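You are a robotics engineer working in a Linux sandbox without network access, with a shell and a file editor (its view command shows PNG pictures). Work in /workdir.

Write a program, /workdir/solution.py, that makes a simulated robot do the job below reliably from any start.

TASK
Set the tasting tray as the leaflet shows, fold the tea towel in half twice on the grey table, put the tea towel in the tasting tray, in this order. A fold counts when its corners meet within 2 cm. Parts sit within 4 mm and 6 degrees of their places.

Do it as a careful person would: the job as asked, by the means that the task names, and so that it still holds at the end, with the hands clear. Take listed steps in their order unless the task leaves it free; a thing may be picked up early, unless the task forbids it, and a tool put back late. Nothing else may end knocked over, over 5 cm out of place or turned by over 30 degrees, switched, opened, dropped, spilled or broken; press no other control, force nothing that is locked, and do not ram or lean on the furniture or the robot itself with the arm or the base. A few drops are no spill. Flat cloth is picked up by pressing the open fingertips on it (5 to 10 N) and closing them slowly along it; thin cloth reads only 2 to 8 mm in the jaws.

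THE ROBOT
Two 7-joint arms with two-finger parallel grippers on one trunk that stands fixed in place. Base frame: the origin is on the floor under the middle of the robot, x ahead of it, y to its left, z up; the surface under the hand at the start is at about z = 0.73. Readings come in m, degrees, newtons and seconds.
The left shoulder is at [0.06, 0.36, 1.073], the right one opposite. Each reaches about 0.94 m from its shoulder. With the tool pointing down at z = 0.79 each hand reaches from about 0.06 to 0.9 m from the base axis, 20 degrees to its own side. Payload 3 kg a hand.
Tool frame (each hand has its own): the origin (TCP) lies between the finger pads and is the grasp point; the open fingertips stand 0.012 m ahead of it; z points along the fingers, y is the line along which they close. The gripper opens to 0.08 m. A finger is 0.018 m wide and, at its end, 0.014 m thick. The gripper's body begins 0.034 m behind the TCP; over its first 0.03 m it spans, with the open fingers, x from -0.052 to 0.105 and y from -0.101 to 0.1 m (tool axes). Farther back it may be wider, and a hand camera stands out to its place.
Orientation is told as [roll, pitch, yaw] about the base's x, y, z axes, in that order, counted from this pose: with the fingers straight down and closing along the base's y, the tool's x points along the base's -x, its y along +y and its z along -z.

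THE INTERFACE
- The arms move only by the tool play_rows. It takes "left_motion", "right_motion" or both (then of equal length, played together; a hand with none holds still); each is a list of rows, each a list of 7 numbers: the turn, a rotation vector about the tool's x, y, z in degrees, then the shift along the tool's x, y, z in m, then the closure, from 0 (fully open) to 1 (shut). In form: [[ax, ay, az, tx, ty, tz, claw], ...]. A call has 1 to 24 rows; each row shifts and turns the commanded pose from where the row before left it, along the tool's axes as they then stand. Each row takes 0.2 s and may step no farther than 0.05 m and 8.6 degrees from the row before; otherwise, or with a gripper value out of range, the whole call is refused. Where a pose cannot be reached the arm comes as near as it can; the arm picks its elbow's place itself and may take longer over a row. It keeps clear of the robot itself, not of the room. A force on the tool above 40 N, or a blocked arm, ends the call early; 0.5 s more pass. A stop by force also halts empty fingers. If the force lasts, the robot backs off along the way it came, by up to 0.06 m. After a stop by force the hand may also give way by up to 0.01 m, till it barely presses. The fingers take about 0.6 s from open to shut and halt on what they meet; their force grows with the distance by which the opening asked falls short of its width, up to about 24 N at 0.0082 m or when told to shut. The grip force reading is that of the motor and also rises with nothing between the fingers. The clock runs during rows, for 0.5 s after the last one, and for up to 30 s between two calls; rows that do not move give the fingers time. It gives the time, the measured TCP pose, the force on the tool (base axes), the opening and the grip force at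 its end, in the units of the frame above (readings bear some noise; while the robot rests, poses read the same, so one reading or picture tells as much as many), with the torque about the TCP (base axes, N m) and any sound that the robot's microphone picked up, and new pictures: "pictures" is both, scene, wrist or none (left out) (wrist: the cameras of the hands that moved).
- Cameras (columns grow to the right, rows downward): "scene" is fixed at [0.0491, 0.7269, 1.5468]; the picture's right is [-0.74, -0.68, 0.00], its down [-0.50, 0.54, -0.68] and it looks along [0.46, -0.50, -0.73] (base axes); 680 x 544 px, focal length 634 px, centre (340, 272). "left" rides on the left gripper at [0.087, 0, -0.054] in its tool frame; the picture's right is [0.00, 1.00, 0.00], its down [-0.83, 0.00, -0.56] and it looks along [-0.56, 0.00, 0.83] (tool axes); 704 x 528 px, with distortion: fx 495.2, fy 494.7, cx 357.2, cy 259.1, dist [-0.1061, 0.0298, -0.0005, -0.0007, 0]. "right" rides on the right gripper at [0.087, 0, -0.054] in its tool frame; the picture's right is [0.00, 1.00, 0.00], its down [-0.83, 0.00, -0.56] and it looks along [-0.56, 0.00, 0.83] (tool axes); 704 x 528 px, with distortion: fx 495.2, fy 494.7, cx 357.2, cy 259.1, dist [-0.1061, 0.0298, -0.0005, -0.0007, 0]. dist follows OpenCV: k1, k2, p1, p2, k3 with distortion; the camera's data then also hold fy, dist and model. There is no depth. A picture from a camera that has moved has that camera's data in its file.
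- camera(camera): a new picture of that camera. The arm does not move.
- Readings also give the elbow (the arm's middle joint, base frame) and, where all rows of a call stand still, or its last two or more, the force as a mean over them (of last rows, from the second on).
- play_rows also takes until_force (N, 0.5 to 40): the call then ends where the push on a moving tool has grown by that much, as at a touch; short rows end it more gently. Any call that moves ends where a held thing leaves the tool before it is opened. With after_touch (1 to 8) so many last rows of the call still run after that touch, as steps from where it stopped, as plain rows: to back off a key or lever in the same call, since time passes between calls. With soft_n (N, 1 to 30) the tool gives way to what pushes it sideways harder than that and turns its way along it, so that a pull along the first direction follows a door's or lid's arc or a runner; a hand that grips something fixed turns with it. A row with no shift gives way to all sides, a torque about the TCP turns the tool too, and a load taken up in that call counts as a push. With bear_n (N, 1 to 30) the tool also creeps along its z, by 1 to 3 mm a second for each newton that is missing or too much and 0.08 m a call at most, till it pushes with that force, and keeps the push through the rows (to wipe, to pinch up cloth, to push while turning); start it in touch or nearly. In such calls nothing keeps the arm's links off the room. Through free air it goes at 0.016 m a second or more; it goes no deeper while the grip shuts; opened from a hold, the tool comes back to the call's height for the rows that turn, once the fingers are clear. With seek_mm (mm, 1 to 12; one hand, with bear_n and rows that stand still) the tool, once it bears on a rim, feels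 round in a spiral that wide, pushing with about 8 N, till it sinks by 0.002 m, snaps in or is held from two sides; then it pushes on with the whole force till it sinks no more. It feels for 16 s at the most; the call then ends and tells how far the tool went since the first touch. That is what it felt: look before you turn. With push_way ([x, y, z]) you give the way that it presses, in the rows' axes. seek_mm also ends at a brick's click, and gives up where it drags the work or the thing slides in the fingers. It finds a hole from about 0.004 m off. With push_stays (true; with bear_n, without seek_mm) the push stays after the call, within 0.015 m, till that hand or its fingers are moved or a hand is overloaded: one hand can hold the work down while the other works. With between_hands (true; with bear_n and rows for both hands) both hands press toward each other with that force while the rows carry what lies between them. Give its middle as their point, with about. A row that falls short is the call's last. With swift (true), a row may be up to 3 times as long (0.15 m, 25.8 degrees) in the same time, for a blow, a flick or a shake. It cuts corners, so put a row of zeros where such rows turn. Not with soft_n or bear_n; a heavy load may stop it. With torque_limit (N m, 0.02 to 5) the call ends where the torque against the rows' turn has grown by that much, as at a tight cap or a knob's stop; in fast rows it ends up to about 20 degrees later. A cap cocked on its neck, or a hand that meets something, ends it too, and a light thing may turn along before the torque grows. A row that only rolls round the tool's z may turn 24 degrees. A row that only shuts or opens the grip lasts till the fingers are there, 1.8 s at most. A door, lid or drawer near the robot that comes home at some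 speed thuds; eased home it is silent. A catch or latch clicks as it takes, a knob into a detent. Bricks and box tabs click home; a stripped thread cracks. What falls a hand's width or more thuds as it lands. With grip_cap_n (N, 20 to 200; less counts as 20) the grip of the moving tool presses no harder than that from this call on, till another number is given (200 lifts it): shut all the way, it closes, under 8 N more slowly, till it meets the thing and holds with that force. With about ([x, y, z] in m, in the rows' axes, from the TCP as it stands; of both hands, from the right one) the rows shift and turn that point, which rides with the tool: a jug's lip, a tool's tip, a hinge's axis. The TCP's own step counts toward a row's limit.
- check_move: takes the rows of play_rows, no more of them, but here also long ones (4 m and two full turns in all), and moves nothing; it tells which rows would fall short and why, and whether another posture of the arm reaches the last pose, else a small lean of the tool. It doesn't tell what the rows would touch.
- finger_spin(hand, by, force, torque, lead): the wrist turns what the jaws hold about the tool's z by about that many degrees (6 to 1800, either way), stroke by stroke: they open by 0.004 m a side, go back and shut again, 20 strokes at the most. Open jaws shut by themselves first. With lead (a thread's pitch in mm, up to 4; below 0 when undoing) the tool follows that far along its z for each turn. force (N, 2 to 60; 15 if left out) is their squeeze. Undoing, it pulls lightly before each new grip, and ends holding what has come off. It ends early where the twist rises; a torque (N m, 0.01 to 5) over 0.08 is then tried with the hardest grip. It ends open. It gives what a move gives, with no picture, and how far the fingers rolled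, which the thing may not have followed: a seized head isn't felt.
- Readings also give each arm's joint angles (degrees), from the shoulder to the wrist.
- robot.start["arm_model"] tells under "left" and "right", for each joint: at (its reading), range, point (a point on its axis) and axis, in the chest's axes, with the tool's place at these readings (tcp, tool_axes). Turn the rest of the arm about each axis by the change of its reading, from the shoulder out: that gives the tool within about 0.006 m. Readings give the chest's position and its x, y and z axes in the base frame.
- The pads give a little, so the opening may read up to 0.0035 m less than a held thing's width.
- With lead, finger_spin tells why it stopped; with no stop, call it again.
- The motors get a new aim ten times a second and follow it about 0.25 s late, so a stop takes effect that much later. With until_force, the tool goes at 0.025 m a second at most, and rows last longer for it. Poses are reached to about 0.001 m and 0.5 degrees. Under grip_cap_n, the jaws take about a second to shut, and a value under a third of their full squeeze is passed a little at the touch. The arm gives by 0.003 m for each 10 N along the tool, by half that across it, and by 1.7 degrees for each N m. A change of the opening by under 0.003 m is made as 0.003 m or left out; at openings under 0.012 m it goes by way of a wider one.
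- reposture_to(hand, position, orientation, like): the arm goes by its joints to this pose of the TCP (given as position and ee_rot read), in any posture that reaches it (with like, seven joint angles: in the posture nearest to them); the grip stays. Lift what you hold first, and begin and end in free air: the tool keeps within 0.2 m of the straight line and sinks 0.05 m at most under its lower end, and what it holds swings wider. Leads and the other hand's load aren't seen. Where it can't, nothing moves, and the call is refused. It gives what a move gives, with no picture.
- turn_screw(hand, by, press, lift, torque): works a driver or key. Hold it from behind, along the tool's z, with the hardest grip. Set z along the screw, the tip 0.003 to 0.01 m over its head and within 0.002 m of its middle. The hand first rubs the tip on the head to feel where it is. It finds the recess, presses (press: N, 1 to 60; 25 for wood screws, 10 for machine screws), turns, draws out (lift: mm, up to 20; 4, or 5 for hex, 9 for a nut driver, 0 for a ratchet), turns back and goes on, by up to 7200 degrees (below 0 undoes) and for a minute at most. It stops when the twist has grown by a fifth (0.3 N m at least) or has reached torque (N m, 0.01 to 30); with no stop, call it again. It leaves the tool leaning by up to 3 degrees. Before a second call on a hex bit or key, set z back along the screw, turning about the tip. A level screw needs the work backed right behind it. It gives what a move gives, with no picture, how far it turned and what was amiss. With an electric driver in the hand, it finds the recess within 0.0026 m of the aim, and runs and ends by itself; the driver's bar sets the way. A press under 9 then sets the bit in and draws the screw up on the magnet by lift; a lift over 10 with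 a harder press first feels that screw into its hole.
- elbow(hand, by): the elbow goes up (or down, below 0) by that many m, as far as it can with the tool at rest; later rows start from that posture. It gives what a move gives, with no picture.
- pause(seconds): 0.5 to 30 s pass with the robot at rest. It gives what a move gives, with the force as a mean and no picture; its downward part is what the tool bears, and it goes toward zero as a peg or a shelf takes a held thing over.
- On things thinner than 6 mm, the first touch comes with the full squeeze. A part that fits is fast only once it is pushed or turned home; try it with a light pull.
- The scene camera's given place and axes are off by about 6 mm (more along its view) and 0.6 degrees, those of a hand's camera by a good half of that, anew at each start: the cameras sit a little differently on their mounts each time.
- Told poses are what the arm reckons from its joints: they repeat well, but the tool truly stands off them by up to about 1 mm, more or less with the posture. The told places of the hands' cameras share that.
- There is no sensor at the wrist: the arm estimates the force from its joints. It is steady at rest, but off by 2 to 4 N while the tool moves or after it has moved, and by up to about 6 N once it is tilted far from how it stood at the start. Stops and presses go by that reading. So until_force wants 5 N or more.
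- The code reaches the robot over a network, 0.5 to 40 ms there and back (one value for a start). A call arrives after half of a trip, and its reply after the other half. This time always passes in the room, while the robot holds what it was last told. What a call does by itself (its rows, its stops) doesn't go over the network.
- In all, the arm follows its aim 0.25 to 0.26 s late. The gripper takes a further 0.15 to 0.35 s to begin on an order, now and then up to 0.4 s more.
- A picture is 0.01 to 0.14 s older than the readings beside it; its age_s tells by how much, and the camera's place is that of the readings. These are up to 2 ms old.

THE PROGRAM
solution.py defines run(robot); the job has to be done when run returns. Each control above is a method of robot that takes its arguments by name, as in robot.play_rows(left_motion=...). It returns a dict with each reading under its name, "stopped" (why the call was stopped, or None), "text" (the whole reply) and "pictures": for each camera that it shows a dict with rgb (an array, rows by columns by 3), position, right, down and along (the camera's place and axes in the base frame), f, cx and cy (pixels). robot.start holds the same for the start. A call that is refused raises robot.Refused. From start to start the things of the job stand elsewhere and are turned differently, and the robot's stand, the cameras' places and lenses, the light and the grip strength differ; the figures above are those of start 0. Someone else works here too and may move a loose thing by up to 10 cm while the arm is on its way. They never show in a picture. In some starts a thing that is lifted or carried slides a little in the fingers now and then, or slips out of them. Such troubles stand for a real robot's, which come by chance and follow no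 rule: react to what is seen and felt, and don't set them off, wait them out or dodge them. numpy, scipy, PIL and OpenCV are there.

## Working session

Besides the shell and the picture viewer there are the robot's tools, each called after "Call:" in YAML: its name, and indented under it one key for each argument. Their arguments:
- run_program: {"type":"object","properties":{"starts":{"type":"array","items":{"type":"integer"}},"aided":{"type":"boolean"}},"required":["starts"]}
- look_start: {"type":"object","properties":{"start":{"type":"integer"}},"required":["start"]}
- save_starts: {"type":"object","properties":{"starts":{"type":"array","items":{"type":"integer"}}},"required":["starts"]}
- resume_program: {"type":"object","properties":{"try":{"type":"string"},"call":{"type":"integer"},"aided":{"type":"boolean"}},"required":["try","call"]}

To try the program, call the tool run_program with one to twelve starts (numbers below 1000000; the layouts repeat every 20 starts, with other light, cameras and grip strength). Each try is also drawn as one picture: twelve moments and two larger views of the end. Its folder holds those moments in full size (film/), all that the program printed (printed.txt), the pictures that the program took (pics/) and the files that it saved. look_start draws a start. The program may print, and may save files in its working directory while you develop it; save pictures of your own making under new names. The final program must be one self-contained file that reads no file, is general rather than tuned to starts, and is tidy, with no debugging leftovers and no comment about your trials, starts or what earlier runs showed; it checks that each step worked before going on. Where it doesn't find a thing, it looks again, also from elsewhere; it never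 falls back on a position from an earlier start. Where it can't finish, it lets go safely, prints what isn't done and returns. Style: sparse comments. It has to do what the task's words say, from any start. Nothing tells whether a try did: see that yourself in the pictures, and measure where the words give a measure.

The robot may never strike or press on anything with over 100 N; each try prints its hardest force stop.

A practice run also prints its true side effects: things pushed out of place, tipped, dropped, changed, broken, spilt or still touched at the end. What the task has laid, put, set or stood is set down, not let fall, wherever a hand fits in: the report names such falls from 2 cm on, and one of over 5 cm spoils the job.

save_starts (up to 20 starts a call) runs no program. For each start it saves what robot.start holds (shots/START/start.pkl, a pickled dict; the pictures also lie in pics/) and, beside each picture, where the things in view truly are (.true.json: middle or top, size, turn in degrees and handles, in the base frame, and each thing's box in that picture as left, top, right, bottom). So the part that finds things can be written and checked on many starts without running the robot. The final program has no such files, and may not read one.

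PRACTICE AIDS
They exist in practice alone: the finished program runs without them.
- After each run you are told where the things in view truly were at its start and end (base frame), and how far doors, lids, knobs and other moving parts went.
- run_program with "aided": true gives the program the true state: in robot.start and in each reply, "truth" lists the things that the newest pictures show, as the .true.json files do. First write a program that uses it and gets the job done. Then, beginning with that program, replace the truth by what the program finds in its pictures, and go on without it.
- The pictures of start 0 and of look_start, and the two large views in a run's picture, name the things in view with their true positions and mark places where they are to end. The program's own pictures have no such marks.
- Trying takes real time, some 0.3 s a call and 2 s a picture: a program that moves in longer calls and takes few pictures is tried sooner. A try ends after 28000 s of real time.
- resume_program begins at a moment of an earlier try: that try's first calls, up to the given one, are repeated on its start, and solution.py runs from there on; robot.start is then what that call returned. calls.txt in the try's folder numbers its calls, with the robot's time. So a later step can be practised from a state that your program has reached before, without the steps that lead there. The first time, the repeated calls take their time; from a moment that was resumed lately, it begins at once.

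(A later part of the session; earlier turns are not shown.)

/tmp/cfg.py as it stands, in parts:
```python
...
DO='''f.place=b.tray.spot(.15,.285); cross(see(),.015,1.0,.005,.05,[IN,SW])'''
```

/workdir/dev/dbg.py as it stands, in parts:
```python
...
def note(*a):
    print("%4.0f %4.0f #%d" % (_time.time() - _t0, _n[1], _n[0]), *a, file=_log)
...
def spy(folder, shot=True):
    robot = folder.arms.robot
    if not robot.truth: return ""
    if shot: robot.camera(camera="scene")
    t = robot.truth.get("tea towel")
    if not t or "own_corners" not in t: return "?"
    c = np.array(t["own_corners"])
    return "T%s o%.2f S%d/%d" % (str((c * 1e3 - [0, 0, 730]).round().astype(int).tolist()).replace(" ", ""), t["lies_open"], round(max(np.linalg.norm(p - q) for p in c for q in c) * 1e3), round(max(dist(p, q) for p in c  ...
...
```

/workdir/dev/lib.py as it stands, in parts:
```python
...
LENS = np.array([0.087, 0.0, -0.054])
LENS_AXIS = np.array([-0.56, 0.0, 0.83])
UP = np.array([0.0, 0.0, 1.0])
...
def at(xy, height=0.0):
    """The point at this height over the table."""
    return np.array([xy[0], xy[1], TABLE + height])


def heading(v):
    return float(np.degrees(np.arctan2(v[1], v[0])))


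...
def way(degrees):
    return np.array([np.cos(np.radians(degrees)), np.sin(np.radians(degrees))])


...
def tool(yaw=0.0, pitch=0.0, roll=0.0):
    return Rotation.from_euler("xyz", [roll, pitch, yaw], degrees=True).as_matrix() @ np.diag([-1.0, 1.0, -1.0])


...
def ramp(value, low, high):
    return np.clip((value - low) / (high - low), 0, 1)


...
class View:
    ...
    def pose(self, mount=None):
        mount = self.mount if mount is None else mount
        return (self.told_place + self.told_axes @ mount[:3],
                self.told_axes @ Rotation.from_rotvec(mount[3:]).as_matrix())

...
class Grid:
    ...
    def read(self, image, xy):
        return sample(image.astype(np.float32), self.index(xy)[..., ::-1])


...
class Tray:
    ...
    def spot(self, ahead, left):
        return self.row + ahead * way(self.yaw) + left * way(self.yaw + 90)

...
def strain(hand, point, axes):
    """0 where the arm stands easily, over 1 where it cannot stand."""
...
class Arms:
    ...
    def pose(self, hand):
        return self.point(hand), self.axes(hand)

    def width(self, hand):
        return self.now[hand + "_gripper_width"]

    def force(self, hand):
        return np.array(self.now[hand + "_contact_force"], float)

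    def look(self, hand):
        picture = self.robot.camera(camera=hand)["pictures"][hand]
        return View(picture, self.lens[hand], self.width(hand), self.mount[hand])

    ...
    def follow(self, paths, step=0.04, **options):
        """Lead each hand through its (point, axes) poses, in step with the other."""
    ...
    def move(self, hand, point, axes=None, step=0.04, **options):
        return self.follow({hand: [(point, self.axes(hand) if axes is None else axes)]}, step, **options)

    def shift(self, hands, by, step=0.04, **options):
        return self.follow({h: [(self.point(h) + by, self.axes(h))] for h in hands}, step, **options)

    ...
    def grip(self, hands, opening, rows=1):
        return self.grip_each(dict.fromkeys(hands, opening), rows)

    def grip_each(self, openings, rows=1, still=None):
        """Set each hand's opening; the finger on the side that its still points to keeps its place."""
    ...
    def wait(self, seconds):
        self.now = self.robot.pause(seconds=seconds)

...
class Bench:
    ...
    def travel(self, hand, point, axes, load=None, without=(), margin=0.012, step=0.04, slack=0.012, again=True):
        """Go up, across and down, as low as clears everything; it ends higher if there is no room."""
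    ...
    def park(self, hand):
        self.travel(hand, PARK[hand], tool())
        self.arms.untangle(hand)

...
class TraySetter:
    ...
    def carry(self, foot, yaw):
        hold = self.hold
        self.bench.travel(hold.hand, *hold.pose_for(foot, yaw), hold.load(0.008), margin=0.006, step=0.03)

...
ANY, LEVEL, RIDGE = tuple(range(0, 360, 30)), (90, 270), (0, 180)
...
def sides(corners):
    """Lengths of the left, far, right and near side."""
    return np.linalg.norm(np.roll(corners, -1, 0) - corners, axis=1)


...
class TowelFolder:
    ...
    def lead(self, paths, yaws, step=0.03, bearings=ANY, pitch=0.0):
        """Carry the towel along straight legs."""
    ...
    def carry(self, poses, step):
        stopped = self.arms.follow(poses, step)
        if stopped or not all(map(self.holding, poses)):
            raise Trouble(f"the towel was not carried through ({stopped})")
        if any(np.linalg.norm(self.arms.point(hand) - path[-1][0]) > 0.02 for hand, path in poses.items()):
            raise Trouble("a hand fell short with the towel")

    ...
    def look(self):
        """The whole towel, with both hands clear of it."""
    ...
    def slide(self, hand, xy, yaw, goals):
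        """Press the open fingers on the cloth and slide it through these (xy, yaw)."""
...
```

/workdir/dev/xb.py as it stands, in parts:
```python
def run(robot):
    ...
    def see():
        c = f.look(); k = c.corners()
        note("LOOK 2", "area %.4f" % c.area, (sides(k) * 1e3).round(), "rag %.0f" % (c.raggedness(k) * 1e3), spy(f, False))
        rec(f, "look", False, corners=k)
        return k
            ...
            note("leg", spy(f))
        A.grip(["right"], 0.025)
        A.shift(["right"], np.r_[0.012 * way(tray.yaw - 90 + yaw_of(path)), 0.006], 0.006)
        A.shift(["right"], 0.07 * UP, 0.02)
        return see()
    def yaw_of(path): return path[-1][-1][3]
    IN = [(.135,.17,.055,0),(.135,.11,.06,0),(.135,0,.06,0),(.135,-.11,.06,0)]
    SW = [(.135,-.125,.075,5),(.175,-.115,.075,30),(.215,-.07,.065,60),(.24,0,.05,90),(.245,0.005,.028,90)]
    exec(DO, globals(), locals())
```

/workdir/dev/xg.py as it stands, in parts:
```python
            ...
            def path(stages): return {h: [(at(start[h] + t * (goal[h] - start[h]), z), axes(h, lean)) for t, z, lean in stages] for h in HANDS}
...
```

```bash
cd /workdir; python3 - <<'E'
s=open('dev/xb.py').read()
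s=s.replace("    exec(DO,", '''    def lean_axes(lean): return Rotation.from_euler("y", -lean, degrees=True).as_matrix() @ tool(90)
    def to_edge(k, over=.023):
        middle = k.mean(0); b.park("left")
        facing = heading(k[1] + k[2] - k[0] - k[3])
        length = sides(k)[::2].mean()
        f.place = np.array([f.near - over + length / 2, f.right + .27])
        f.slide("right", middle, facing, [(f.place, 0)])
    def clamp(k, lean=30, share=.45, a=.005, h=.006, opening=.06):
        b.park("left")
        y = (k[0] + share * (k[3] - k[0]))[1]
        note("CLAMP", lean, share, a, h, opening, "over", f.near - k[[0, 3], 0])
        axes = lean_axes(lean)
        u = axes[:, 1] * np.sign(axes[0, 1])
        point = at((f.near + a, y), h) - .012 * axes[:, 2] - opening / 2 * u
        A.opening["right"] = opening
        b.travel("right", point + .07 * UP, axes, step=.048)
        A.follow({"right": [(point + .012 * UP, axes)]}, .02)
        A.move("right", point, axes, .004); note(A.point("right") - point, A.force("right")); A.look("right")
        A.grip_each({"right": .02}, 10, {"right": (1, 0)}); note(A.force("right")); A.look("right")
        A.shift(["right"], .003 * UP + .007 * u)
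        A.grip(["right"], 0); note("w", A.width("right"), A.force("right"), spy(f)); A.look("right")
        return y
    def lay(y, lean=30, path=((.06,.23),(.275,.04))):
        tray = b.tray
        f.carry({"right": [(at((f.near + x, y), z), lean_axes(l)) for x, z, l in ((.0, .04, lean), (.06, .16, lean), (.11, .26, 0))]}, .018)
        note("hung", spy(f))
        f.lead({"right": [at(tray.spot(.11, .1), .27), at(tray.spot(path[0][0], 0), .26)]}, {"right": tray.yaw + 90}, .025, LEVEL)
        A.wait(.5); note("over", spy(f))
        f.lead({"right": [at(tray.spot(x, 0), z) for x, z in path]}, {"right": tray.yaw + 90}, .012, LEVEL)
        note("laid", A.now["right_ee_rot"], spy(f)); A.look("right")
        f.place = tray.spot(0.185, 0)
        A.grip(["right"], 0.03)
        A.shift(["right"], np.r_[0.025 * way(tray.yaw), 0.004], 0.006)
        A.shift(["right"], 0.07 * UP, 0.02)
        return see()
    exec(DO,''')
open('dev/xb.py','w').write(s)
E
./xb 'to_edge(see()); lay(clamp(see()))'
```

```text
(no output)
```

Call:
resume_program:
  try: "132_start17"
  call: 406
  aided: true

```text
start 17: the program ran to its end; ended at 664 s after 39 calls; force stops 0; side effects: none; picture: runs/161_start17/film.png
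truly, at the start (base frame, m): tasting cup middle [0.728, -0.27, 0.763], turned 113.0 degrees; infuser basket middle [0.469, -0.266, 0.757], turned -10.0 degrees; cup lid middle [0.725, -0.087, 0.743], turned -25.0 degrees; sand timer middle [0.573, -0.185, 0.772], turned -70.0 degrees; leaf caddy middle [0.747, -0.176, 0.753], turned 86.0 degrees; caddy lid middle [0.641, -0.157, 0.742], turned 106.0 degrees; tea towel middle [0.658, 0.12, 0.751], its own corners [[0.522, 0.078, 0.731], [0.619, 0.044, 0.731], [0.758, 0.236, 0.731], [0.691, 0.115, 0.773]], 19% lying open; grey table top [0.73, -0.135, 0.73], turned -90.0 degrees; tasting tray top [0.693, -0.465, 0.736], turned -90.0 degrees; tasting tray middle [0.645, -0.465, 0.744], turned -90.0 degrees
truly, at the end (base frame, m): tasting cup middle [0.508, -0.399, 0.769], turned 113.0 degrees; infuser basket middle [0.508, -0.398, 0.787], turned -10.0 degrees; cup lid middle [0.508, -0.398, 0.821], turned 6.0 degrees; sand timer middle [0.508, -0.472, 0.778], turned -150.0 degrees; leaf caddy middle [0.509, -0.537, 0.759], turned 37.0 degrees; caddy lid middle [0.51, -0.537, 0.787], turned 174.0 degrees; tea towel middle [0.718, -0.466, 0.742], its own corners [[0.823, -0.396, 0.751], [0.82, -0.4, 0.748], [0.822, -0.41, 0.755], [0.815, -0.405, 0.753]], 26% lying open; grey table top [0.73, -0.135, 0.73], turned -90.0 degrees; tasting tray top [0.693, -0.465, 0.736], turned -90.0 degrees; tasting tray middle [0.645, -0.465, 0.744], turned -90.0 degrees; tasting tray leaflet middle [0.897, -0.125, 0.863], turned -91.0 degrees
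```

```bash
cd /workdir; cat runs/161*/log.txt; cat > dev/last.py <<'E'
import sys,glob
from PIL import Image
r,n,cols=sys.argv[1],int(sys.argv[2]),int(sys.argv[3])
box=eval(sys.argv[4]) if len(sys.argv)>4 else (150,200,570,515)
fs=sorted(glob.glob(f'/workdir/runs/{r}*/pics/*.png'),key=lambda f:int(f.split('/')[-1].split('_')[0]))[-n:]
w,h=1760//cols,1320//cols
W=Image.new('RGB',(cols*w,-(-len(fs)//cols)*h))
for i,f in enumerate(fs):
    im=Image.open(f).convert('RGB')
    if 'scene' in f: im=im.crop(box)
    W.paste(im.resize((w,h),Image.LANCZOS),(i%cols*w,i//cols*h))
W.save('/workdir/view/a.png')
E
python3 dev/last.py 161 10 4
```

```text
   3  604 #4 LOOK 2 area 0.0353 [231. 158. 228. 151.] rag 10 T[[575,-151,8],[578,-154,6],[573,-159,4],[575,-154,1]] o0.26 S9/8
  10  615 #9    press [(16.1, 5)]
  16  619 #10    slid [ 1.9 -1.9  4.7]
  21  627 #14 LOOK 2 area 0.0337 [224. 155. 222. 152.] rag 8 T[[395,-17,7],[398,-21,5],[394,-25,-3],[397,-21,-7]] o0.26 S15/8
  23  632 #15 CLAMP 30 0.45 0.005 0.006 0.06 over [0.02487844 0.02426079]
  26  637 #18 [0.00018076 0.00000757 0.0003077 ] [ 0.3 -0.7  0.3]
  31  640 #20 [-1.2 -0.2 -1. ]
  36  642 #24 w 0.009 [-1.1 -1.3 -0.4] T[[413,-16,33],[403,-23,22],[396,-32,18],[395,-29,10]] o0.26 S32/23
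  46  646 #27 hung T[[577,-58,258],[562,-33,262],[508,-37,267],[505,-36,267]] o0.06 S76/75
  55  651 #30 over T[[619,-445,257],[597,-408,265],[550,-417,267],[546,-417,266]] o0.06 S79/78
  69  657 #33 laid [-0.3, -0.1, 90.4] T[[804,-398,49],[796,-401,45],[780,-414,54],[778,-414,54]] o0.23 S31/31
  79  664 #39 LOOK 2 area 0.0353 [229. 153. 229. 158.] rag 6 T[[823,-396,21],[820,-400,18],[822,-410,25],[815,-405,23]] o0.26 S15/14
```

View /workdir/view/a.png

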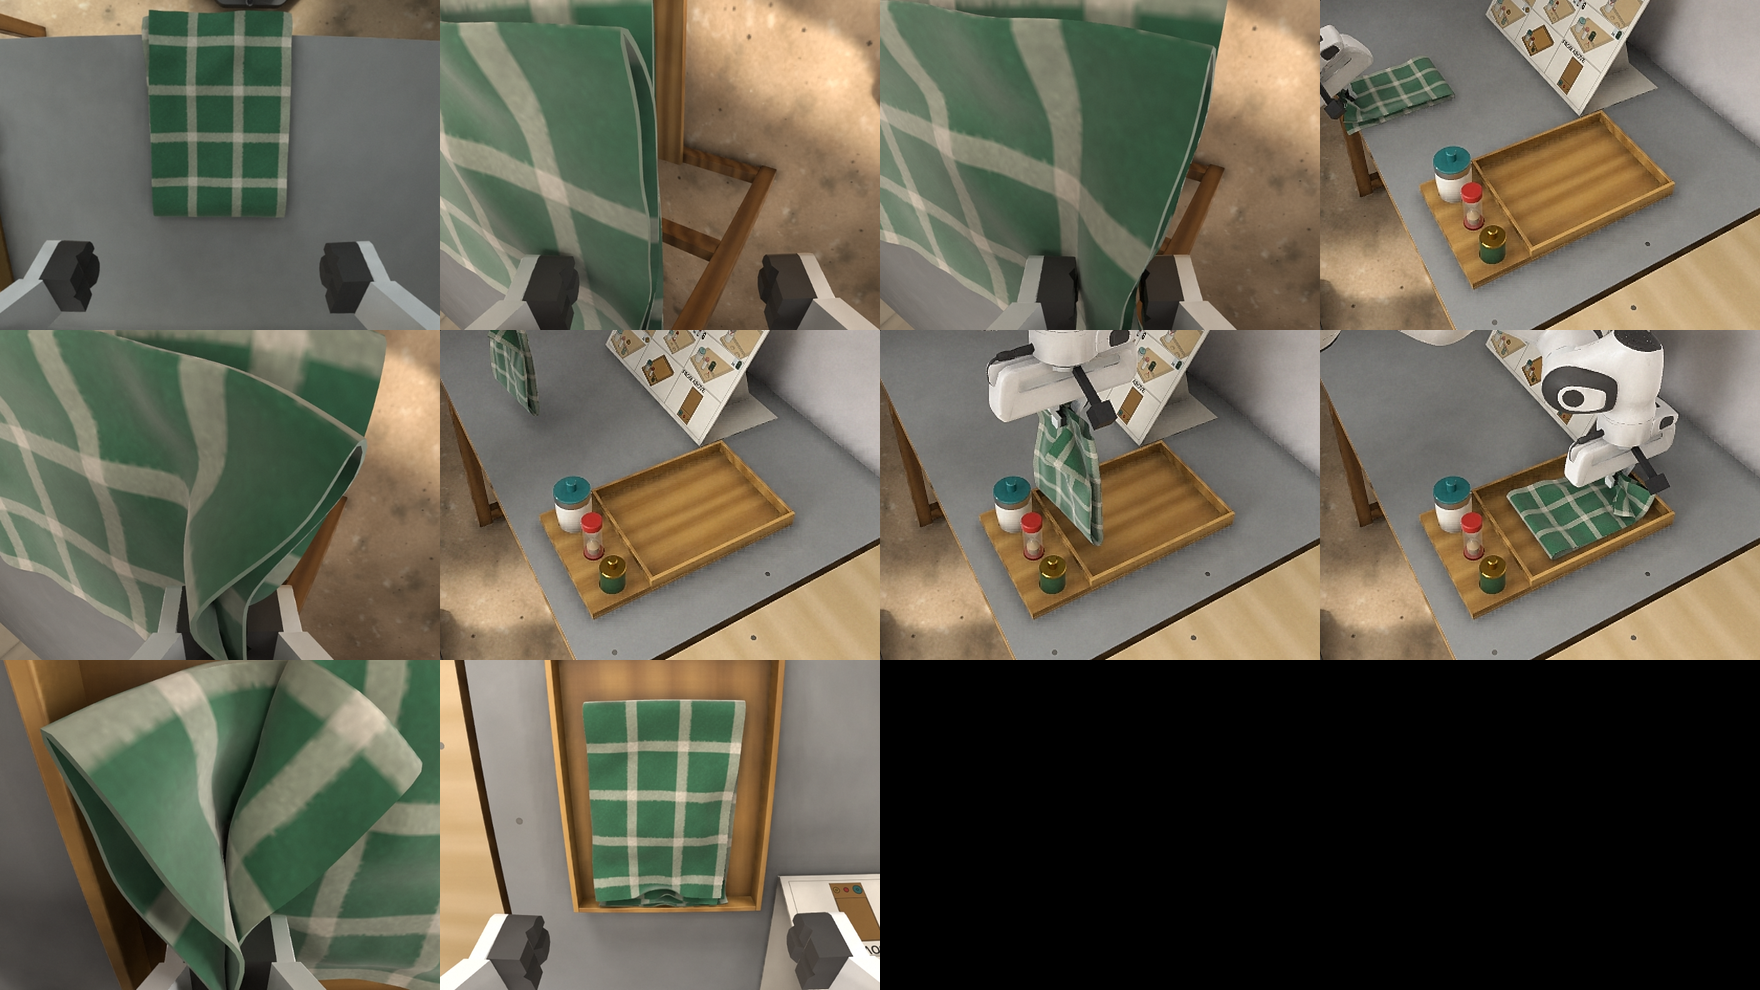

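```bash
cd /workdir; grep -o "^#[0-9]* \|w0\.[0-9]*" runs/161_start17/trace.txt | tr -d '\n' | cut -c1-700; ./xb 'f.place=np.array([.5,-.09]); lay(clamp(see(),15,.42,opening=.07),15,((.055,.23),(.235,.04)))'
```

```text
#1 #2 #3 w0.0796#4 #5 w0.0796#6 w0.0799#7 w0.0799#8 w0.0799#9 w0.0799#10 w0.0799#11 w0.0799#12 w0.0799#13 w0.0796#14 #15 w0.0796#16 w0.0598#17 w0.0598#18 w0.0598#19 #20 w0.0202#21 #22 w0.0202#23 w0.0090#24 #25 #26 w0.0054#27 #28 w0.0054#29 #30 #31 w0.0054#32 w0.0054#33 #34 #35 w0.0295#36 w0.0295#37 w0.0295#38 w0.0799#39 
```

Call:
resume_program:
  try: "161_start17"
  call: 417
  aided: true

```text
start 17: the program ran to its end; ended at 668 s after 34 calls; force stops 0; side effects: none; picture: runs/162_start17/film.png
truly, at the start (base frame, m): tasting cup middle [0.728, -0.27, 0.763], turned 113.0 degrees; infuser basket middle [0.469, -0.266, 0.757], turned -10.0 degrees; cup lid middle [0.725, -0.087, 0.743], turned -25.0 degrees; sand timer middle [0.573, -0.185, 0.772], turned -70.0 degrees; leaf caddy middle [0.747, -0.176, 0.753], turned 86.0 degrees; caddy lid middle [0.641, -0.157, 0.742], turned 106.0 degrees; tea towel middle [0.658, 0.12, 0.751], its own corners [[0.522, 0.078, 0.731], [0.619, 0.044, 0.731], [0.758, 0.236, 0.731], [0.691, 0.115, 0.773]], 19% lying open; grey table top [0.73, -0.135, 0.73], turned -90.0 degrees; tasting tray top [0.693, -0.465, 0.736], turned -90.0 degrees; tasting tray middle [0.645, -0.465, 0.744], turned -90.0 degrees
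truly, at the end (base frame, m): tasting cup middle [0.508, -0.399, 0.769], turned 113.0 degrees; infuser basket middle [0.508, -0.398, 0.787], turned -10.0 degrees; cup lid middle [0.508, -0.398, 0.821], turned 6.0 degrees; sand timer middle [0.508, -0.472, 0.778], turned -150.0 degrees; leaf caddy middle [0.509, -0.537, 0.759], turned 37.0 degrees; caddy lid middle [0.51, -0.537, 0.787], turned 174.0 degrees; tea towel middle [0.619, -0.382, 0.746], its own corners [[0.788, -0.41, 0.738], [0.777, -0.406, 0.738], [0.579, -0.2, 0.734], [0.583, -0.201, 0.731]], 34% lying open; grey table top [0.73, -0.135, 0.73], turned -90.0 degrees; tasting tray top [0.693, -0.465, 0.736], turned -90.0 degrees
```

```bash
cd /workdir; cat runs/162*/log.txt; ./xb 'f.place=np.array([.5,-.09]); lay(clamp(see(),45,.42),45,((.055,.23),(.235,.04)))'
```

```text
  20  626 #5 LOOK 2 area 0.0337 [224. 155. 222. 151.] rag 7 T[[395,-17,7],[398,-21,5],[394,-25,-3],[397,-21,-7]] o0.26 S15/8
  22  630 #6 CLAMP 15 0.42 0.005 0.006 0.07 over [0.02616733 0.02380234]
  25  636 #9 [ 0.00011323 -0.00025476  0.00076756] [ 0.4 -0.3  0.9]
  30  639 #11 [-1.3 -0.6  0. ]
  35  641 #15 w 0.0032 [-1.5 -0.8 -0.5] T[[413,-23,38],[412,-26,32],[393,-26,-1],[396,-22,-5]] o0.26 S46/20
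  42  645 #18 hung T[[566,-57,258],[528,-26,261],[394,-25,-4],[397,-21,-8]] o0.21 S317/175
  54  650 #21 over T[[603,-433,262],[558,-410,263],[583,-197,5],[587,-198,1]] o0.28 S352/237
  67  657 #24 laid [-0.2, 0.2, 90.4] T[[767,-413,48],[758,-414,47],[579,-200,4],[583,-201,1]] o0.32 S287/284
  80  668 #34 LOOK 2 area 0.0420 [151. 304. 109. 438.] rag 65 T[[788,-410,8],[777,-406,8],[579,-200,4],[583,-201,1]] o0.34 S296/296
```

Call:
resume_program:
  try: "161_start17"
  call: 417
  aided: true

```text
start 17: the program ran to its end; ended at 667 s after 32 calls; force stops 0; side effects: none; picture: runs/163_start17/film.png
truly, at the start (base frame, m): tasting cup middle [0.728, -0.27, 0.763], turned 113.0 degrees; infuser basket middle [0.469, -0.266, 0.757], turned -10.0 degrees; cup lid middle [0.725, -0.087, 0.743], turned -25.0 degrees; sand timer middle [0.573, -0.185, 0.772], turned -70.0 degrees; leaf caddy middle [0.747, -0.176, 0.753], turned 86.0 degrees; caddy lid middle [0.641, -0.157, 0.742], turned 106.0 degrees; tea towel middle [0.658, 0.12, 0.751], its own corners [[0.522, 0.078, 0.731], [0.619, 0.044, 0.731], [0.758, 0.236, 0.731], [0.691, 0.115, 0.773]], 19% lying open; grey table top [0.73, -0.135, 0.73], turned -90.0 degrees; tasting tray top [0.693, -0.465, 0.736], turned -90.0 degrees; tasting tray middle [0.645, -0.465, 0.744], turned -90.0 degrees
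truly, at the end (base frame, m): tasting cup middle [0.508, -0.399, 0.769], turned 113.0 degrees; infuser basket middle [0.508, -0.398, 0.787], turned -10.0 degrees; cup lid middle [0.508, -0.398, 0.821], turned 6.0 degrees; sand timer middle [0.508, -0.472, 0.778], turned -150.0 degrees; leaf caddy middle [0.509, -0.537, 0.759], turned 37.0 degrees; caddy lid middle [0.51, -0.537, 0.787], turned 174.0 degrees; tea towel middle [0.686, -0.471, 0.742], its own corners [[0.812, -0.403, 0.738], [0.791, -0.402, 0.739], [0.785, -0.409, 0.741], [0.775, -0.406, 0.745]], 27% lying open; grey table top [0.73, -0.135, 0.73], turned -90.0 degrees; tasting tray top [0.693, -0.465, 0.736], turned -90.0 degrees; tasting tray middle [0.645, -0.465, 0.744], turned -90.0 degrees
```

```bash
cd /workdir; cat runs/163*/log.txt; python3 dev/last.py 162 9 5; cp view/a.png view/b.png; python3 dev/last.py 163 9 5; python3 -c "
from PIL import Image
a,b=Image.open('view/b.png'),Image.open('view/a.png'); W=Image.new('RGB',(a.width,a.height*2)); W.paste(a,(0,0)); W.paste(b,(0,a.height)); W.save('view/a.png')"
```

```text
   6  627 #5 LOOK 2 area 0.0337 [225. 155. 222. 151.] rag 8 T[[395,-17,7],[398,-21,5],[394,-25,-3],[397,-21,-7]] o0.26 S15/8
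   8  632 #6 CLAMP 45 0.42 0.005 0.006 0.06 over [0.02649941 0.0240875 ]
  12  637 #9 [ 0.00039848 -0.00055987  0.00042792] [ 0.4 -1.3 -0.6]
  17  640 #11 [-1.5 -1.7 -1.6]
  22  642 #15 w 0.004 [-0.4 -1.7 -0.6] T[[405,-15,25],[401,-21,15],[396,-27,13],[395,-26,4]] o0.26 S26/15
  32  646 #18 hung T[[563,-37,265],[522,-20,266],[516,-26,268],[509,-25,264]] o0.06 S55/55
  40  652 #21 over T[[598,-418,267],[561,-404,266],[556,-410,268],[550,-409,263]] o0.06 S49/49
  55  658 #24 laid [-0.4, -0.1, 90.0] T[[786,-428,44],[751,-404,48],[743,-409,50],[738,-407,45]] o0.23 S52/52
  67  667 #32 LOOK 2 area 0.0357 [238. 154. 224. 156.] rag 14 T[[812,-403,8],[791,-402,9],[785,-409,11],[775,-406,15]] o0.27 S38/37
```

View /workdir/view/a.png

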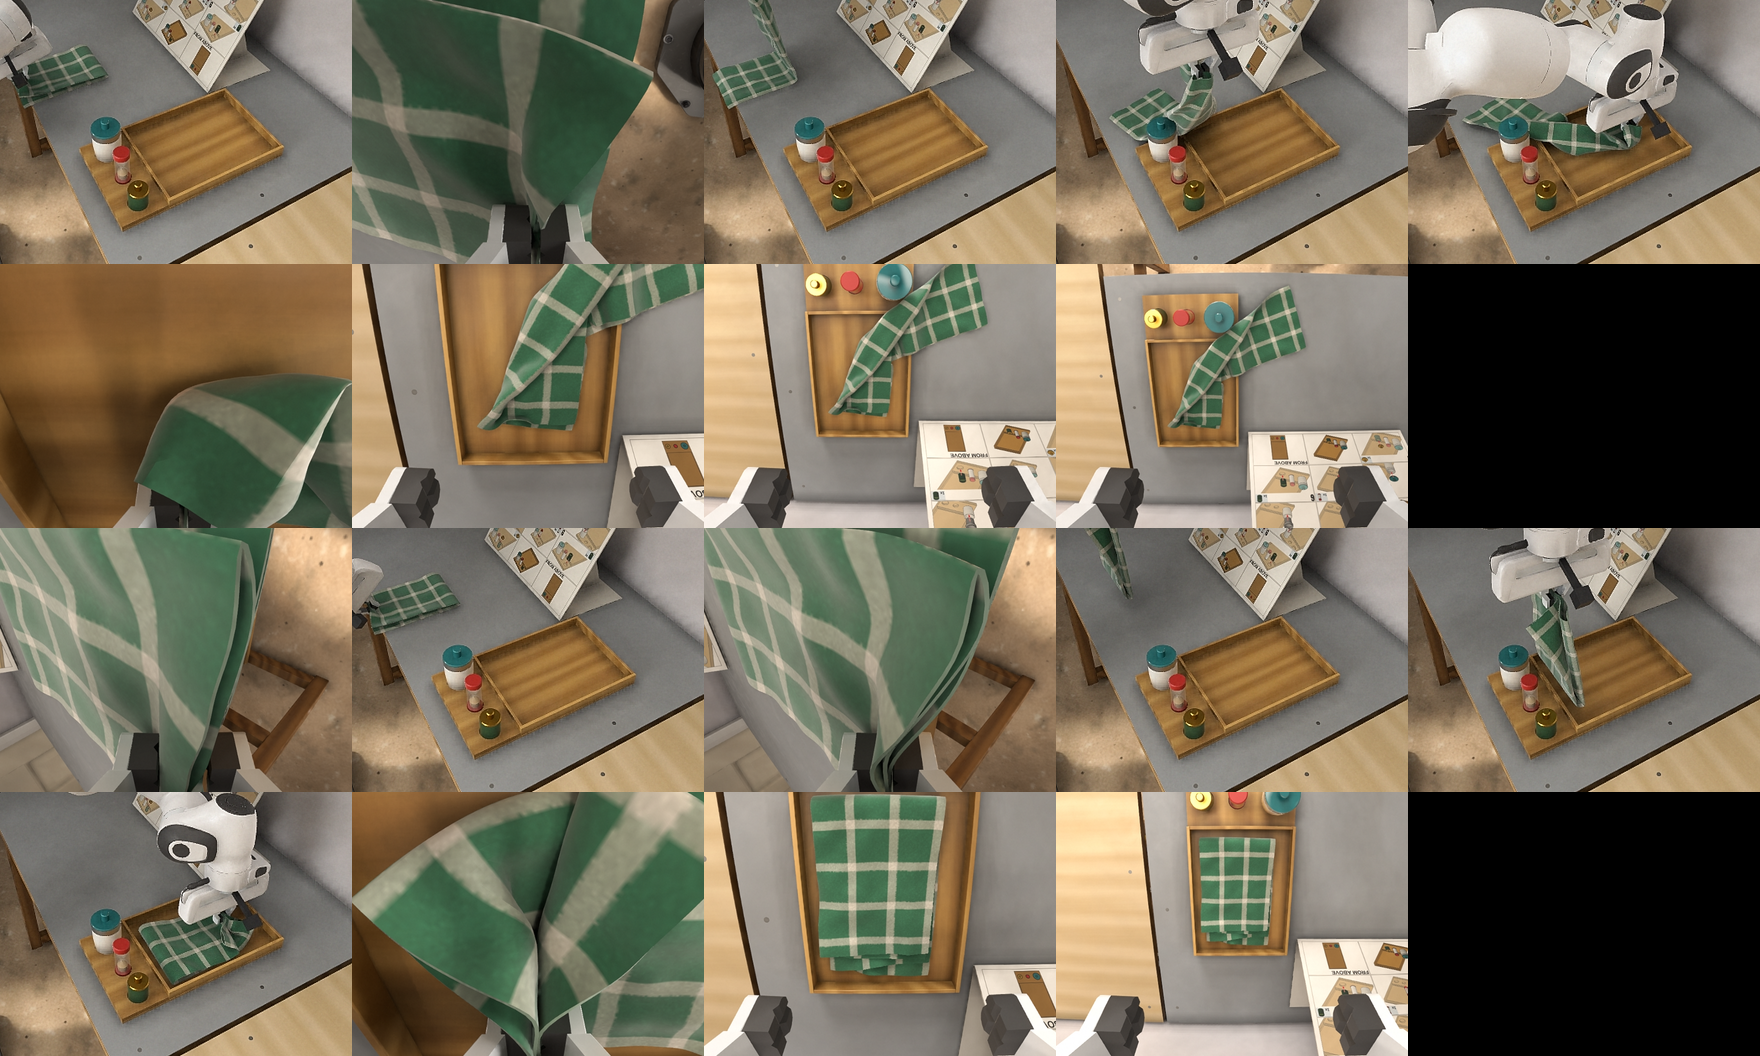

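```bash
cd /workdir; python3 - <<'E'
s=open('dev/xb.py').read()
s=s.replace("path=((.06,.23),(.275,.04))):","path=((.06,.23),(.275,.04)), yaw=-90, back=0):")
s=s.replace('''        f.lead({"right": [at(tray.spot(.11, .1), .27), at(tray.spot(path[0][0], 0), .26)]}, {"right": tray.yaw + 90}, .025, LEVEL)
''','''        f.lead({"right": [at(tray.spot(.11, .2), .27)]}, {"right": (90 + yaw) / 2}, .02, LEVEL)
        f.lead({"right": [at(tray.spot(.1, .05), .27), at(tray.spot(path[0][0], 0), .26)]}, {"right": tray.yaw + yaw}, .02, LEVEL)
''')
s=s.replace('''        f.lead({"right": [at(tray.spot(x, 0), z) for x, z in path]}, {"right": tray.yaw + 90}, .012, LEVEL)
''','''        def pose(x, z):
            p = at(tray.spot(x, 0), z)
            axes = lambda l: Rotation.from_euler("y", l, degrees=True).as_matrix() @ tool(tray.yaw + yaw)
            return p, axes(min(range(-30, 61), key=lambda l: abs(l - back) / 100 + 20 * ramp(strain("right", p, axes(l)), 0.7, 3)))
        f.carry({"right": [pose(x, z) for x, z in path]}, .012)
''')
open('dev/xb.py','w').write(s)
E
./xb 'f.place=np.array([.5,-.09]); lay(clamp(see(),40,.42),40,((.055,.23),(.235,.04)))'
```

```text
(no output)
```

Call:
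resume_program:
  try: "161_start17"
  call: 417
  aided: true

```text
start 17: the program ran to its end; ended at 669 s after 33 calls; force stops 0; side effects: none; picture: runs/164_start17/film.png
truly, at the start (base frame, m): tasting cup middle [0.728, -0.27, 0.763], turned 113.0 degrees; infuser basket middle [0.469, -0.266, 0.757], turned -10.0 degrees; cup lid middle [0.725, -0.087, 0.743], turned -25.0 degrees; sand timer middle [0.573, -0.185, 0.772], turned -70.0 degrees; leaf caddy middle [0.747, -0.176, 0.753], turned 86.0 degrees; caddy lid middle [0.641, -0.157, 0.742], turned 106.0 degrees; tea towel middle [0.658, 0.12, 0.751], its own corners [[0.522, 0.078, 0.731], [0.619, 0.044, 0.731], [0.758, 0.236, 0.731], [0.691, 0.115, 0.773]], 19% lying open; grey table top [0.73, -0.135, 0.73], turned -90.0 degrees; tasting tray top [0.693, -0.465, 0.736], turned -90.0 degrees; tasting tray middle [0.645, -0.465, 0.744], turned -90.0 degrees
truly, at the end (base frame, m): tasting cup middle [0.508, -0.399, 0.769], turned 113.0 degrees; infuser basket middle [0.508, -0.398, 0.787], turned -10.0 degrees; cup lid middle [0.508, -0.398, 0.821], turned 6.0 degrees; sand timer middle [0.508, -0.472, 0.778], turned -150.0 degrees; leaf caddy middle [0.509, -0.537, 0.759], turned 37.0 degrees; caddy lid middle [0.51, -0.537, 0.787], turned 174.0 degrees; tea towel middle [0.666, -0.456, 0.742], its own corners [[0.771, -0.527, 0.743], [0.769, -0.526, 0.742], [0.777, -0.518, 0.739], [0.77, -0.526, 0.737]], 24% lying open; grey table top [0.73, -0.135, 0.73], turned -90.0 degrees; tasting tray top [0.693, -0.465, 0.736], turned -90.0 degrees; tasting tray middle [0.645, -0.465, 0.744], turned -90.0 degrees
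```

```bash
cd /workdir; cat runs/164*/log.txt; python3 dev/last.py 164 9 5
```

```text
   6  626 #5 LOOK 2 area 0.0336 [224. 155. 222. 151.] rag 8 T[[395,-17,7],[398,-21,5],[394,-25,-3],[397,-21,-7]] o0.26 S15/8
   8  630 #6 CLAMP 40 0.42 0.005 0.006 0.06 over [0.02589499 0.0237217 ]
  11  636 #9 [-0.00030522  0.00017851  0.00059109] [-0.2 -1.4  0. ]
  16  639 #11 [-0.7 -1.9 -0.8]
  21  641 #15 w 0.0122 [-0.4 -1.2 -0.6] T[[398,-18,15],[400,-22,12],[394,-30,10],[396,-28,3]] o0.26 S16/13
  31  645 #18 hung T[[556,-27,267],[526,-19,265],[512,-29,267],[508,-26,254]] o0.07 S50/48
  51  654 #22 over T[[527,-503,269],[570,-525,264],[578,-517,266],[583,-520,255]] o0.06 S60/59
  66  660 #25 laid [0.1, 0.0, -90.0] T[[725,-523,52],[748,-527,44],[754,-519,46],[760,-522,33]] o0.22 S40/35
  76  669 #33 LOOK 2 area 0.0330 [216. 146. 217. 156.] rag 6 T[[771,-527,13],[769,-526,12],[777,-518,9],[770,-526,7]] o0.24 S12/11
```

View /workdir/view/a.png

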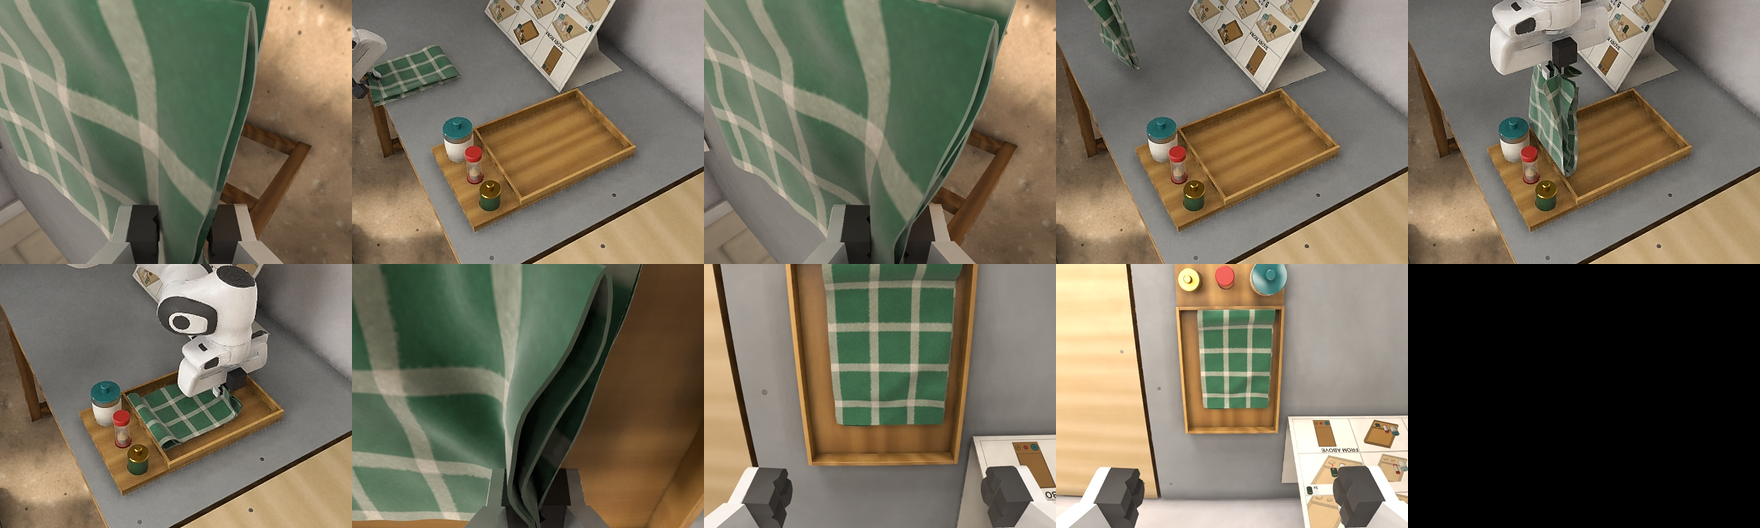

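```bash
cd /workdir; python3 - <<'E'
s=open('dev/xb.py').read()
s=s.replace("    def lay(y,", '''    def scoop(k, a, steps, share=.42, h=.006):
        b.park("left")
        y = (k[0] + share * (k[3] - k[0]))[1]
        note("SCOOP", a, steps, "over", f.near - k[[0, 3], 0])
        def pose(lean, s, up=0):
            axes = lean_axes(lean)
            u = axes[:, 1] * np.sign(axes[0, 1])
            return at((f.near + a, y), h + up) - .012 * axes[:, 2] - s / 2000 * u, axes
        A.opening["right"] = steps[0][1] / 1000
        b.travel("right", *pose(*steps[0], .06), step=.048)
        A.move("right", *pose(*steps[0], .012), .02)
        for lean, s in steps:
            A.opening["right"] = s / 1000
            A.move("right", *pose(lean, s), .004); note(lean, s, A.width("right"), A.force("right"))
            if s in (steps[1][1], steps[3][1], steps[-2][1]): A.look("right")
        A.grip(["right"], 0); note("w", A.width("right")); A.wait(.5); note("w", A.width("right"), A.force("right"), spy(f)); A.look("right")
        return y
    def lay(y,''')
open('dev/xb.py','w').write(s)
E
./xb 'f.place=np.array([.5,-.09]); lay(scoop(see(),.022,[(17,62),(17,46),(13,41),(9,36),(6,30),(6,20),(6,13)]),6,((.06,.22),(.24,.04)))'
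```

```text
(no output)
```

Call:
resume_program:
  try: "161_start17"
  call: 417
  aided: true

```text
start 17: the program ran to its end; ended at 677 s after 39 calls; force stops 0; side effects: none; picture: runs/165_start17/film.png
truly, at the start (base frame, m): tasting cup middle [0.728, -0.27, 0.763], turned 113.0 degrees; infuser basket middle [0.469, -0.266, 0.757], turned -10.0 degrees; cup lid middle [0.725, -0.087, 0.743], turned -25.0 degrees; sand timer middle [0.573, -0.185, 0.772], turned -70.0 degrees; leaf caddy middle [0.747, -0.176, 0.753], turned 86.0 degrees; caddy lid middle [0.641, -0.157, 0.742], turned 106.0 degrees; tea towel middle [0.658, 0.12, 0.751], its own corners [[0.522, 0.078, 0.731], [0.619, 0.044, 0.731], [0.758, 0.236, 0.731], [0.691, 0.115, 0.773]], 19% lying open; grey table top [0.73, -0.135, 0.73], turned -90.0 degrees; tasting tray top [0.693, -0.465, 0.736], turned -90.0 degrees; tasting tray middle [0.645, -0.465, 0.744], turned -90.0 degrees
truly, at the end (base frame, m): tasting cup middle [0.508, -0.399, 0.769], turned 113.0 degrees; infuser basket middle [0.508, -0.398, 0.787], turned -10.0 degrees; cup lid middle [0.508, -0.398, 0.821], turned 6.0 degrees; sand timer middle [0.508, -0.472, 0.778], turned -150.0 degrees; leaf caddy middle [0.509, -0.537, 0.759], turned 37.0 degrees; caddy lid middle [0.51, -0.537, 0.787], turned 174.0 degrees; tea towel middle [0.668, -0.452, 0.748], its own corners [[0.786, -0.524, 0.749], [0.783, -0.52, 0.737], [0.781, -0.486, 0.737], [0.589, -0.451, 0.742]], 24% lying open; grey table top [0.73, -0.135, 0.73], turned -90.0 degrees; tasting tray top [0.693, -0.465, 0.736], turned -90.0 degrees; tasting tray middle [0.645, -0.465, 0.744], turned -90.0 degrees
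```

```bash
cd /workdir; cat runs/165*/log.txt; python3 dev/last.py 165 10 5
```

```text
   7  627 #5 LOOK 2 area 0.0336 [224. 155. 222. 151.] rag 8 T[[395,-17,7],[398,-21,5],[394,-25,-3],[397,-21,-7]] o0.26 S15/8
   9  632 #6 SCOOP 0.022 [(17, 62), (17, 46), (13, 41), (9, 36), (6, 30), (6, 20), (6, 13)] over [0.02591679 0.02376149]
  12  638 #9 17 62 0.0619 [0.6 0.6 1.4]
  14  639 #10 17 46 0.0461 [-1.   0.1  0.2]
  17  641 #12 13 41 0.0418 [-1.9 -1.1  0. ]
  19  642 #13 9 36 0.0338 [-1.5 -0.1  0. ]
  21  643 #15 6 30 0.0299 [-0.7  0.4 -0.6]
  23  644 #16 6 20 0.0202 [-1.7  0.7 -1.1]
  26  645 #18 6 13 0.0104 [-1.4  0.7 -0.2]
  28  647 #19 w 0.0047
  31  648 #21 w 0.0047 [-0.7  0.3  1.1] T[[412,-26,45],[411,-36,38],[401,-45,8],[395,-21,-5]] o0.26 S53/25
  41  652 #24 hung T[[500,-28,282],[491,-47,269],[491,-55,255],[539,-80,53]] o0.09 S238/65
  59  662 #28 over T[[549,-519,282],[609,-487,266],[606,-481,259],[567,-458,49]] o0.09 S242/69
  75  668 #31 laid [0.2, 0.0, -89.9] T[[743,-524,68],[778,-484,22],[775,-472,26],[590,-452,15]] o0.22 S191/191
  85  677 #39 LOOK 2 area 0.0329 [229. 129. 233. 154.] rag 17 T[[786,-524,19],[783,-520,7],[781,-486,7],[589,-451,12]] o0.24 S210/210
```

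View /workdir/view/a.png

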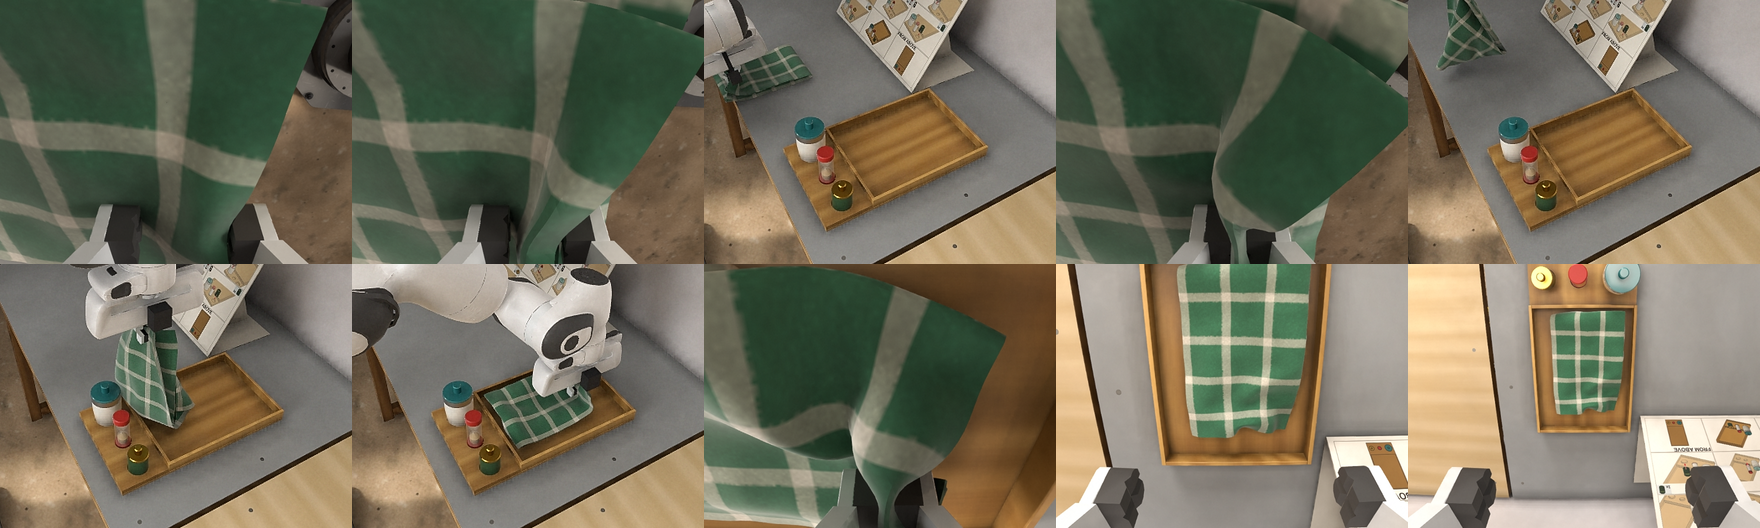

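```bash
cd /workdir; python3 - <<'E'
s=open('dev/xb.py').read()
s=s.replace("    def lay(y,", '''    def scoop2(k, steps, share=.42):
        b.park("left")
        y = (k[0] + share * (k[3] - k[0]))[1]
        note("SCOOP", steps, "over", f.near - k[[0, 3], 0])
        def pose(x, z, lean, s):
            axes = lean_axes(lean)
            u = axes[:, 1] * np.sign(axes[0, 1])
            return at((f.near + x / 1000, y), z / 1000) - .012 * axes[:, 2] + s / 2000 * u, axes
        A.opening["right"] = steps[0][3] / 1000
        p, axes = pose(*steps[0])
        b.travel("right", p + .06 * UP, axes, step=.048)
        A.move("right", p + .012 * UP, axes, .02)
        for i, st in enumerate(steps):
            A.opening["right"] = st[3] / 1000
            A.move("right", *pose(*st), .004); note(st, A.width("right"), A.force("right"))
            if i in (1, 3, 5): A.look("right")
        A.grip(["right"], 0); note("w", A.width("right")); A.wait(.5); note("w", A.width("right"), A.force("right"), spy(f)); A.look("right")
        A.shift(["right"], np.array([.01, 0, .06]), .015)
        axes = tool(0, 0, -40)
        t = at((f.near, k[0][1]))
        b.travel("left", t - axes @ (LENS + .25 * LENS_AXIS), axes); A.look("left"); note(spy(f, False)); b.park("left")
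        return y
    def lay(y,''')
s=s.replace("((.0, .04, lean), (.06, .16, lean)","((.06, .16, lean)")
open('dev/xb.py','w').write(s)
E
./xb 'f.place=np.array([.5,-.09]); lay(scoop2(see(),[(-32,-14.5,16,78),(-20,-11.5,16,66),(-14,-6,12.4,58.6),(-8,0,7.3,51.4),(0,3,4.7,43),(8,3,5,35),(9,4,15,24),(12,5,15,13)]),15,((.06,.22),(.25,.04)))'
```

```text
(no output)
```

Call:
resume_program:
  try: "161_start17"
  call: 417
  aided: true

```text
start 17: the program ran to its end; ended at 688 s after 42 calls; force stops 0; side effects: none; picture: runs/166_start17/film.png
truly, at the start (base frame, m): tasting cup middle [0.728, -0.27, 0.763], turned 113.0 degrees; infuser basket middle [0.469, -0.266, 0.757], turned -10.0 degrees; cup lid middle [0.725, -0.087, 0.743], turned -25.0 degrees; sand timer middle [0.573, -0.185, 0.772], turned -70.0 degrees; leaf caddy middle [0.747, -0.176, 0.753], turned 86.0 degrees; caddy lid middle [0.641, -0.157, 0.742], turned 106.0 degrees; tea towel middle [0.658, 0.12, 0.751], its own corners [[0.522, 0.078, 0.731], [0.619, 0.044, 0.731], [0.758, 0.236, 0.731], [0.691, 0.115, 0.773]], 19% lying open; grey table top [0.73, -0.135, 0.73], turned -90.0 degrees; tasting tray top [0.693, -0.465, 0.736], turned -90.0 degrees; tasting tray middle [0.645, -0.465, 0.744], turned -90.0 degrees
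truly, at the end (base frame, m): tasting cup middle [0.508, -0.399, 0.769], turned 113.0 degrees; infuser basket middle [0.508, -0.398, 0.787], turned -10.0 degrees; cup lid middle [0.508, -0.398, 0.821], turned 6.0 degrees; sand timer middle [0.508, -0.472, 0.778], turned -150.0 degrees; leaf caddy middle [0.509, -0.537, 0.759], turned 37.0 degrees; caddy lid middle [0.51, -0.537, 0.787], turned 174.0 degrees; tea towel middle [0.699, -0.462, 0.741], its own corners [[0.812, -0.523, 0.741], [0.811, -0.521, 0.739], [0.812, -0.516, 0.738], [0.806, -0.524, 0.737]], 26% lying open; grey table top [0.73, -0.135, 0.73], turned -90.0 degrees; tasting tray top [0.693, -0.465, 0.736], turned -90.0 degrees; tasting tray middle [0.645, -0.465, 0.744], turned -90.0 degrees; tasting tray leaflet middle [0.897, -0.125, 0.863], turned -91.0 degrees
```

```bash
cd /workdir; cat runs/166*/log.txt; python3 dev/last.py 166 12 4
```

```text
   7  627 #5 LOOK 2 area 0.0337 [224. 155. 222. 151.] rag 7 T[[395,-17,7],[398,-21,5],[394,-25,-3],[397,-21,-7]] o0.26 S15/8
   9  632 #6 SCOOP [(-32, -14.5, 16, 78), (-20, -11.5, 16, 66), (-14, -6, 12.4, 58.6), (-8, 0, 7.3, 51.4), (0, 3, 4.7, 43), (8, 3, 5, 35), (9, 4, 15, 24), (12, 5, 15, 13)] over [0.02632962 0.02421252]
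  12  638 #9 (-32, -14.5, 16, 78) 0.0799 [0.9 0.1 1.5]
  14  639 #10 (-20, -11.5, 16, 66) 0.0659 [-1.1 -0.3  0.4]
  17  640 #12 (-14, -6, 12.4, 58.6) 0.059 [-1.6 -0.7  0.3]
  19  642 #13 (-8, 0, 7.3, 51.4) 0.0518 [-1.2 -0.4  0. ]
  21  643 #15 (0, 3, 4.7, 43) 0.0418 [-1.1  0.   0.6]
  23  644 #16 (8, 3, 5, 35) 0.0349 [-1.8  0.1 -0.5]
  27  646 #18 (9, 4, 15, 24) 0.0241 [ 0.1 -1.   0.2]
  29  647 #19 (12, 5, 15, 13) 0.0133 [ 0.4 -1.3  1.1]
  42  653 #20 w 0.0065
  45  654 #22 w 0.0065 [ 0.9 -0.8  5. ] T[[422,-20,54],[406,-33,32],[404,-39,26],[403,-36,7]] o0.24 S53/26
  57  658 #26 T[[429,-21,110],[416,-35,88],[414,-40,81],[414,-38,66]] o0.20 S49/24
  73  665 #29 hung T[[536,-18,294],[503,-35,279],[501,-39,271],[498,-35,257]] o0.07 S56/42
  98  675 #33 over T[[553,-523,290],[595,-506,276],[596,-505,267],[599,-511,256]] o0.06 S58/48
 117  681 #36 laid [0.1, 0.1, -90.0] T[[748,-525,74],[784,-507,58],[785,-508,49],[787,-513,36]] o0.22 S56/41
 130  688 #42 LOOK 2 area 0.0352 [230. 144. 232. 157.] rag 6 T[[812,-523,11],[811,-521,9],[812,-516,8],[806,-524,7]] o0.26 S10/10
```

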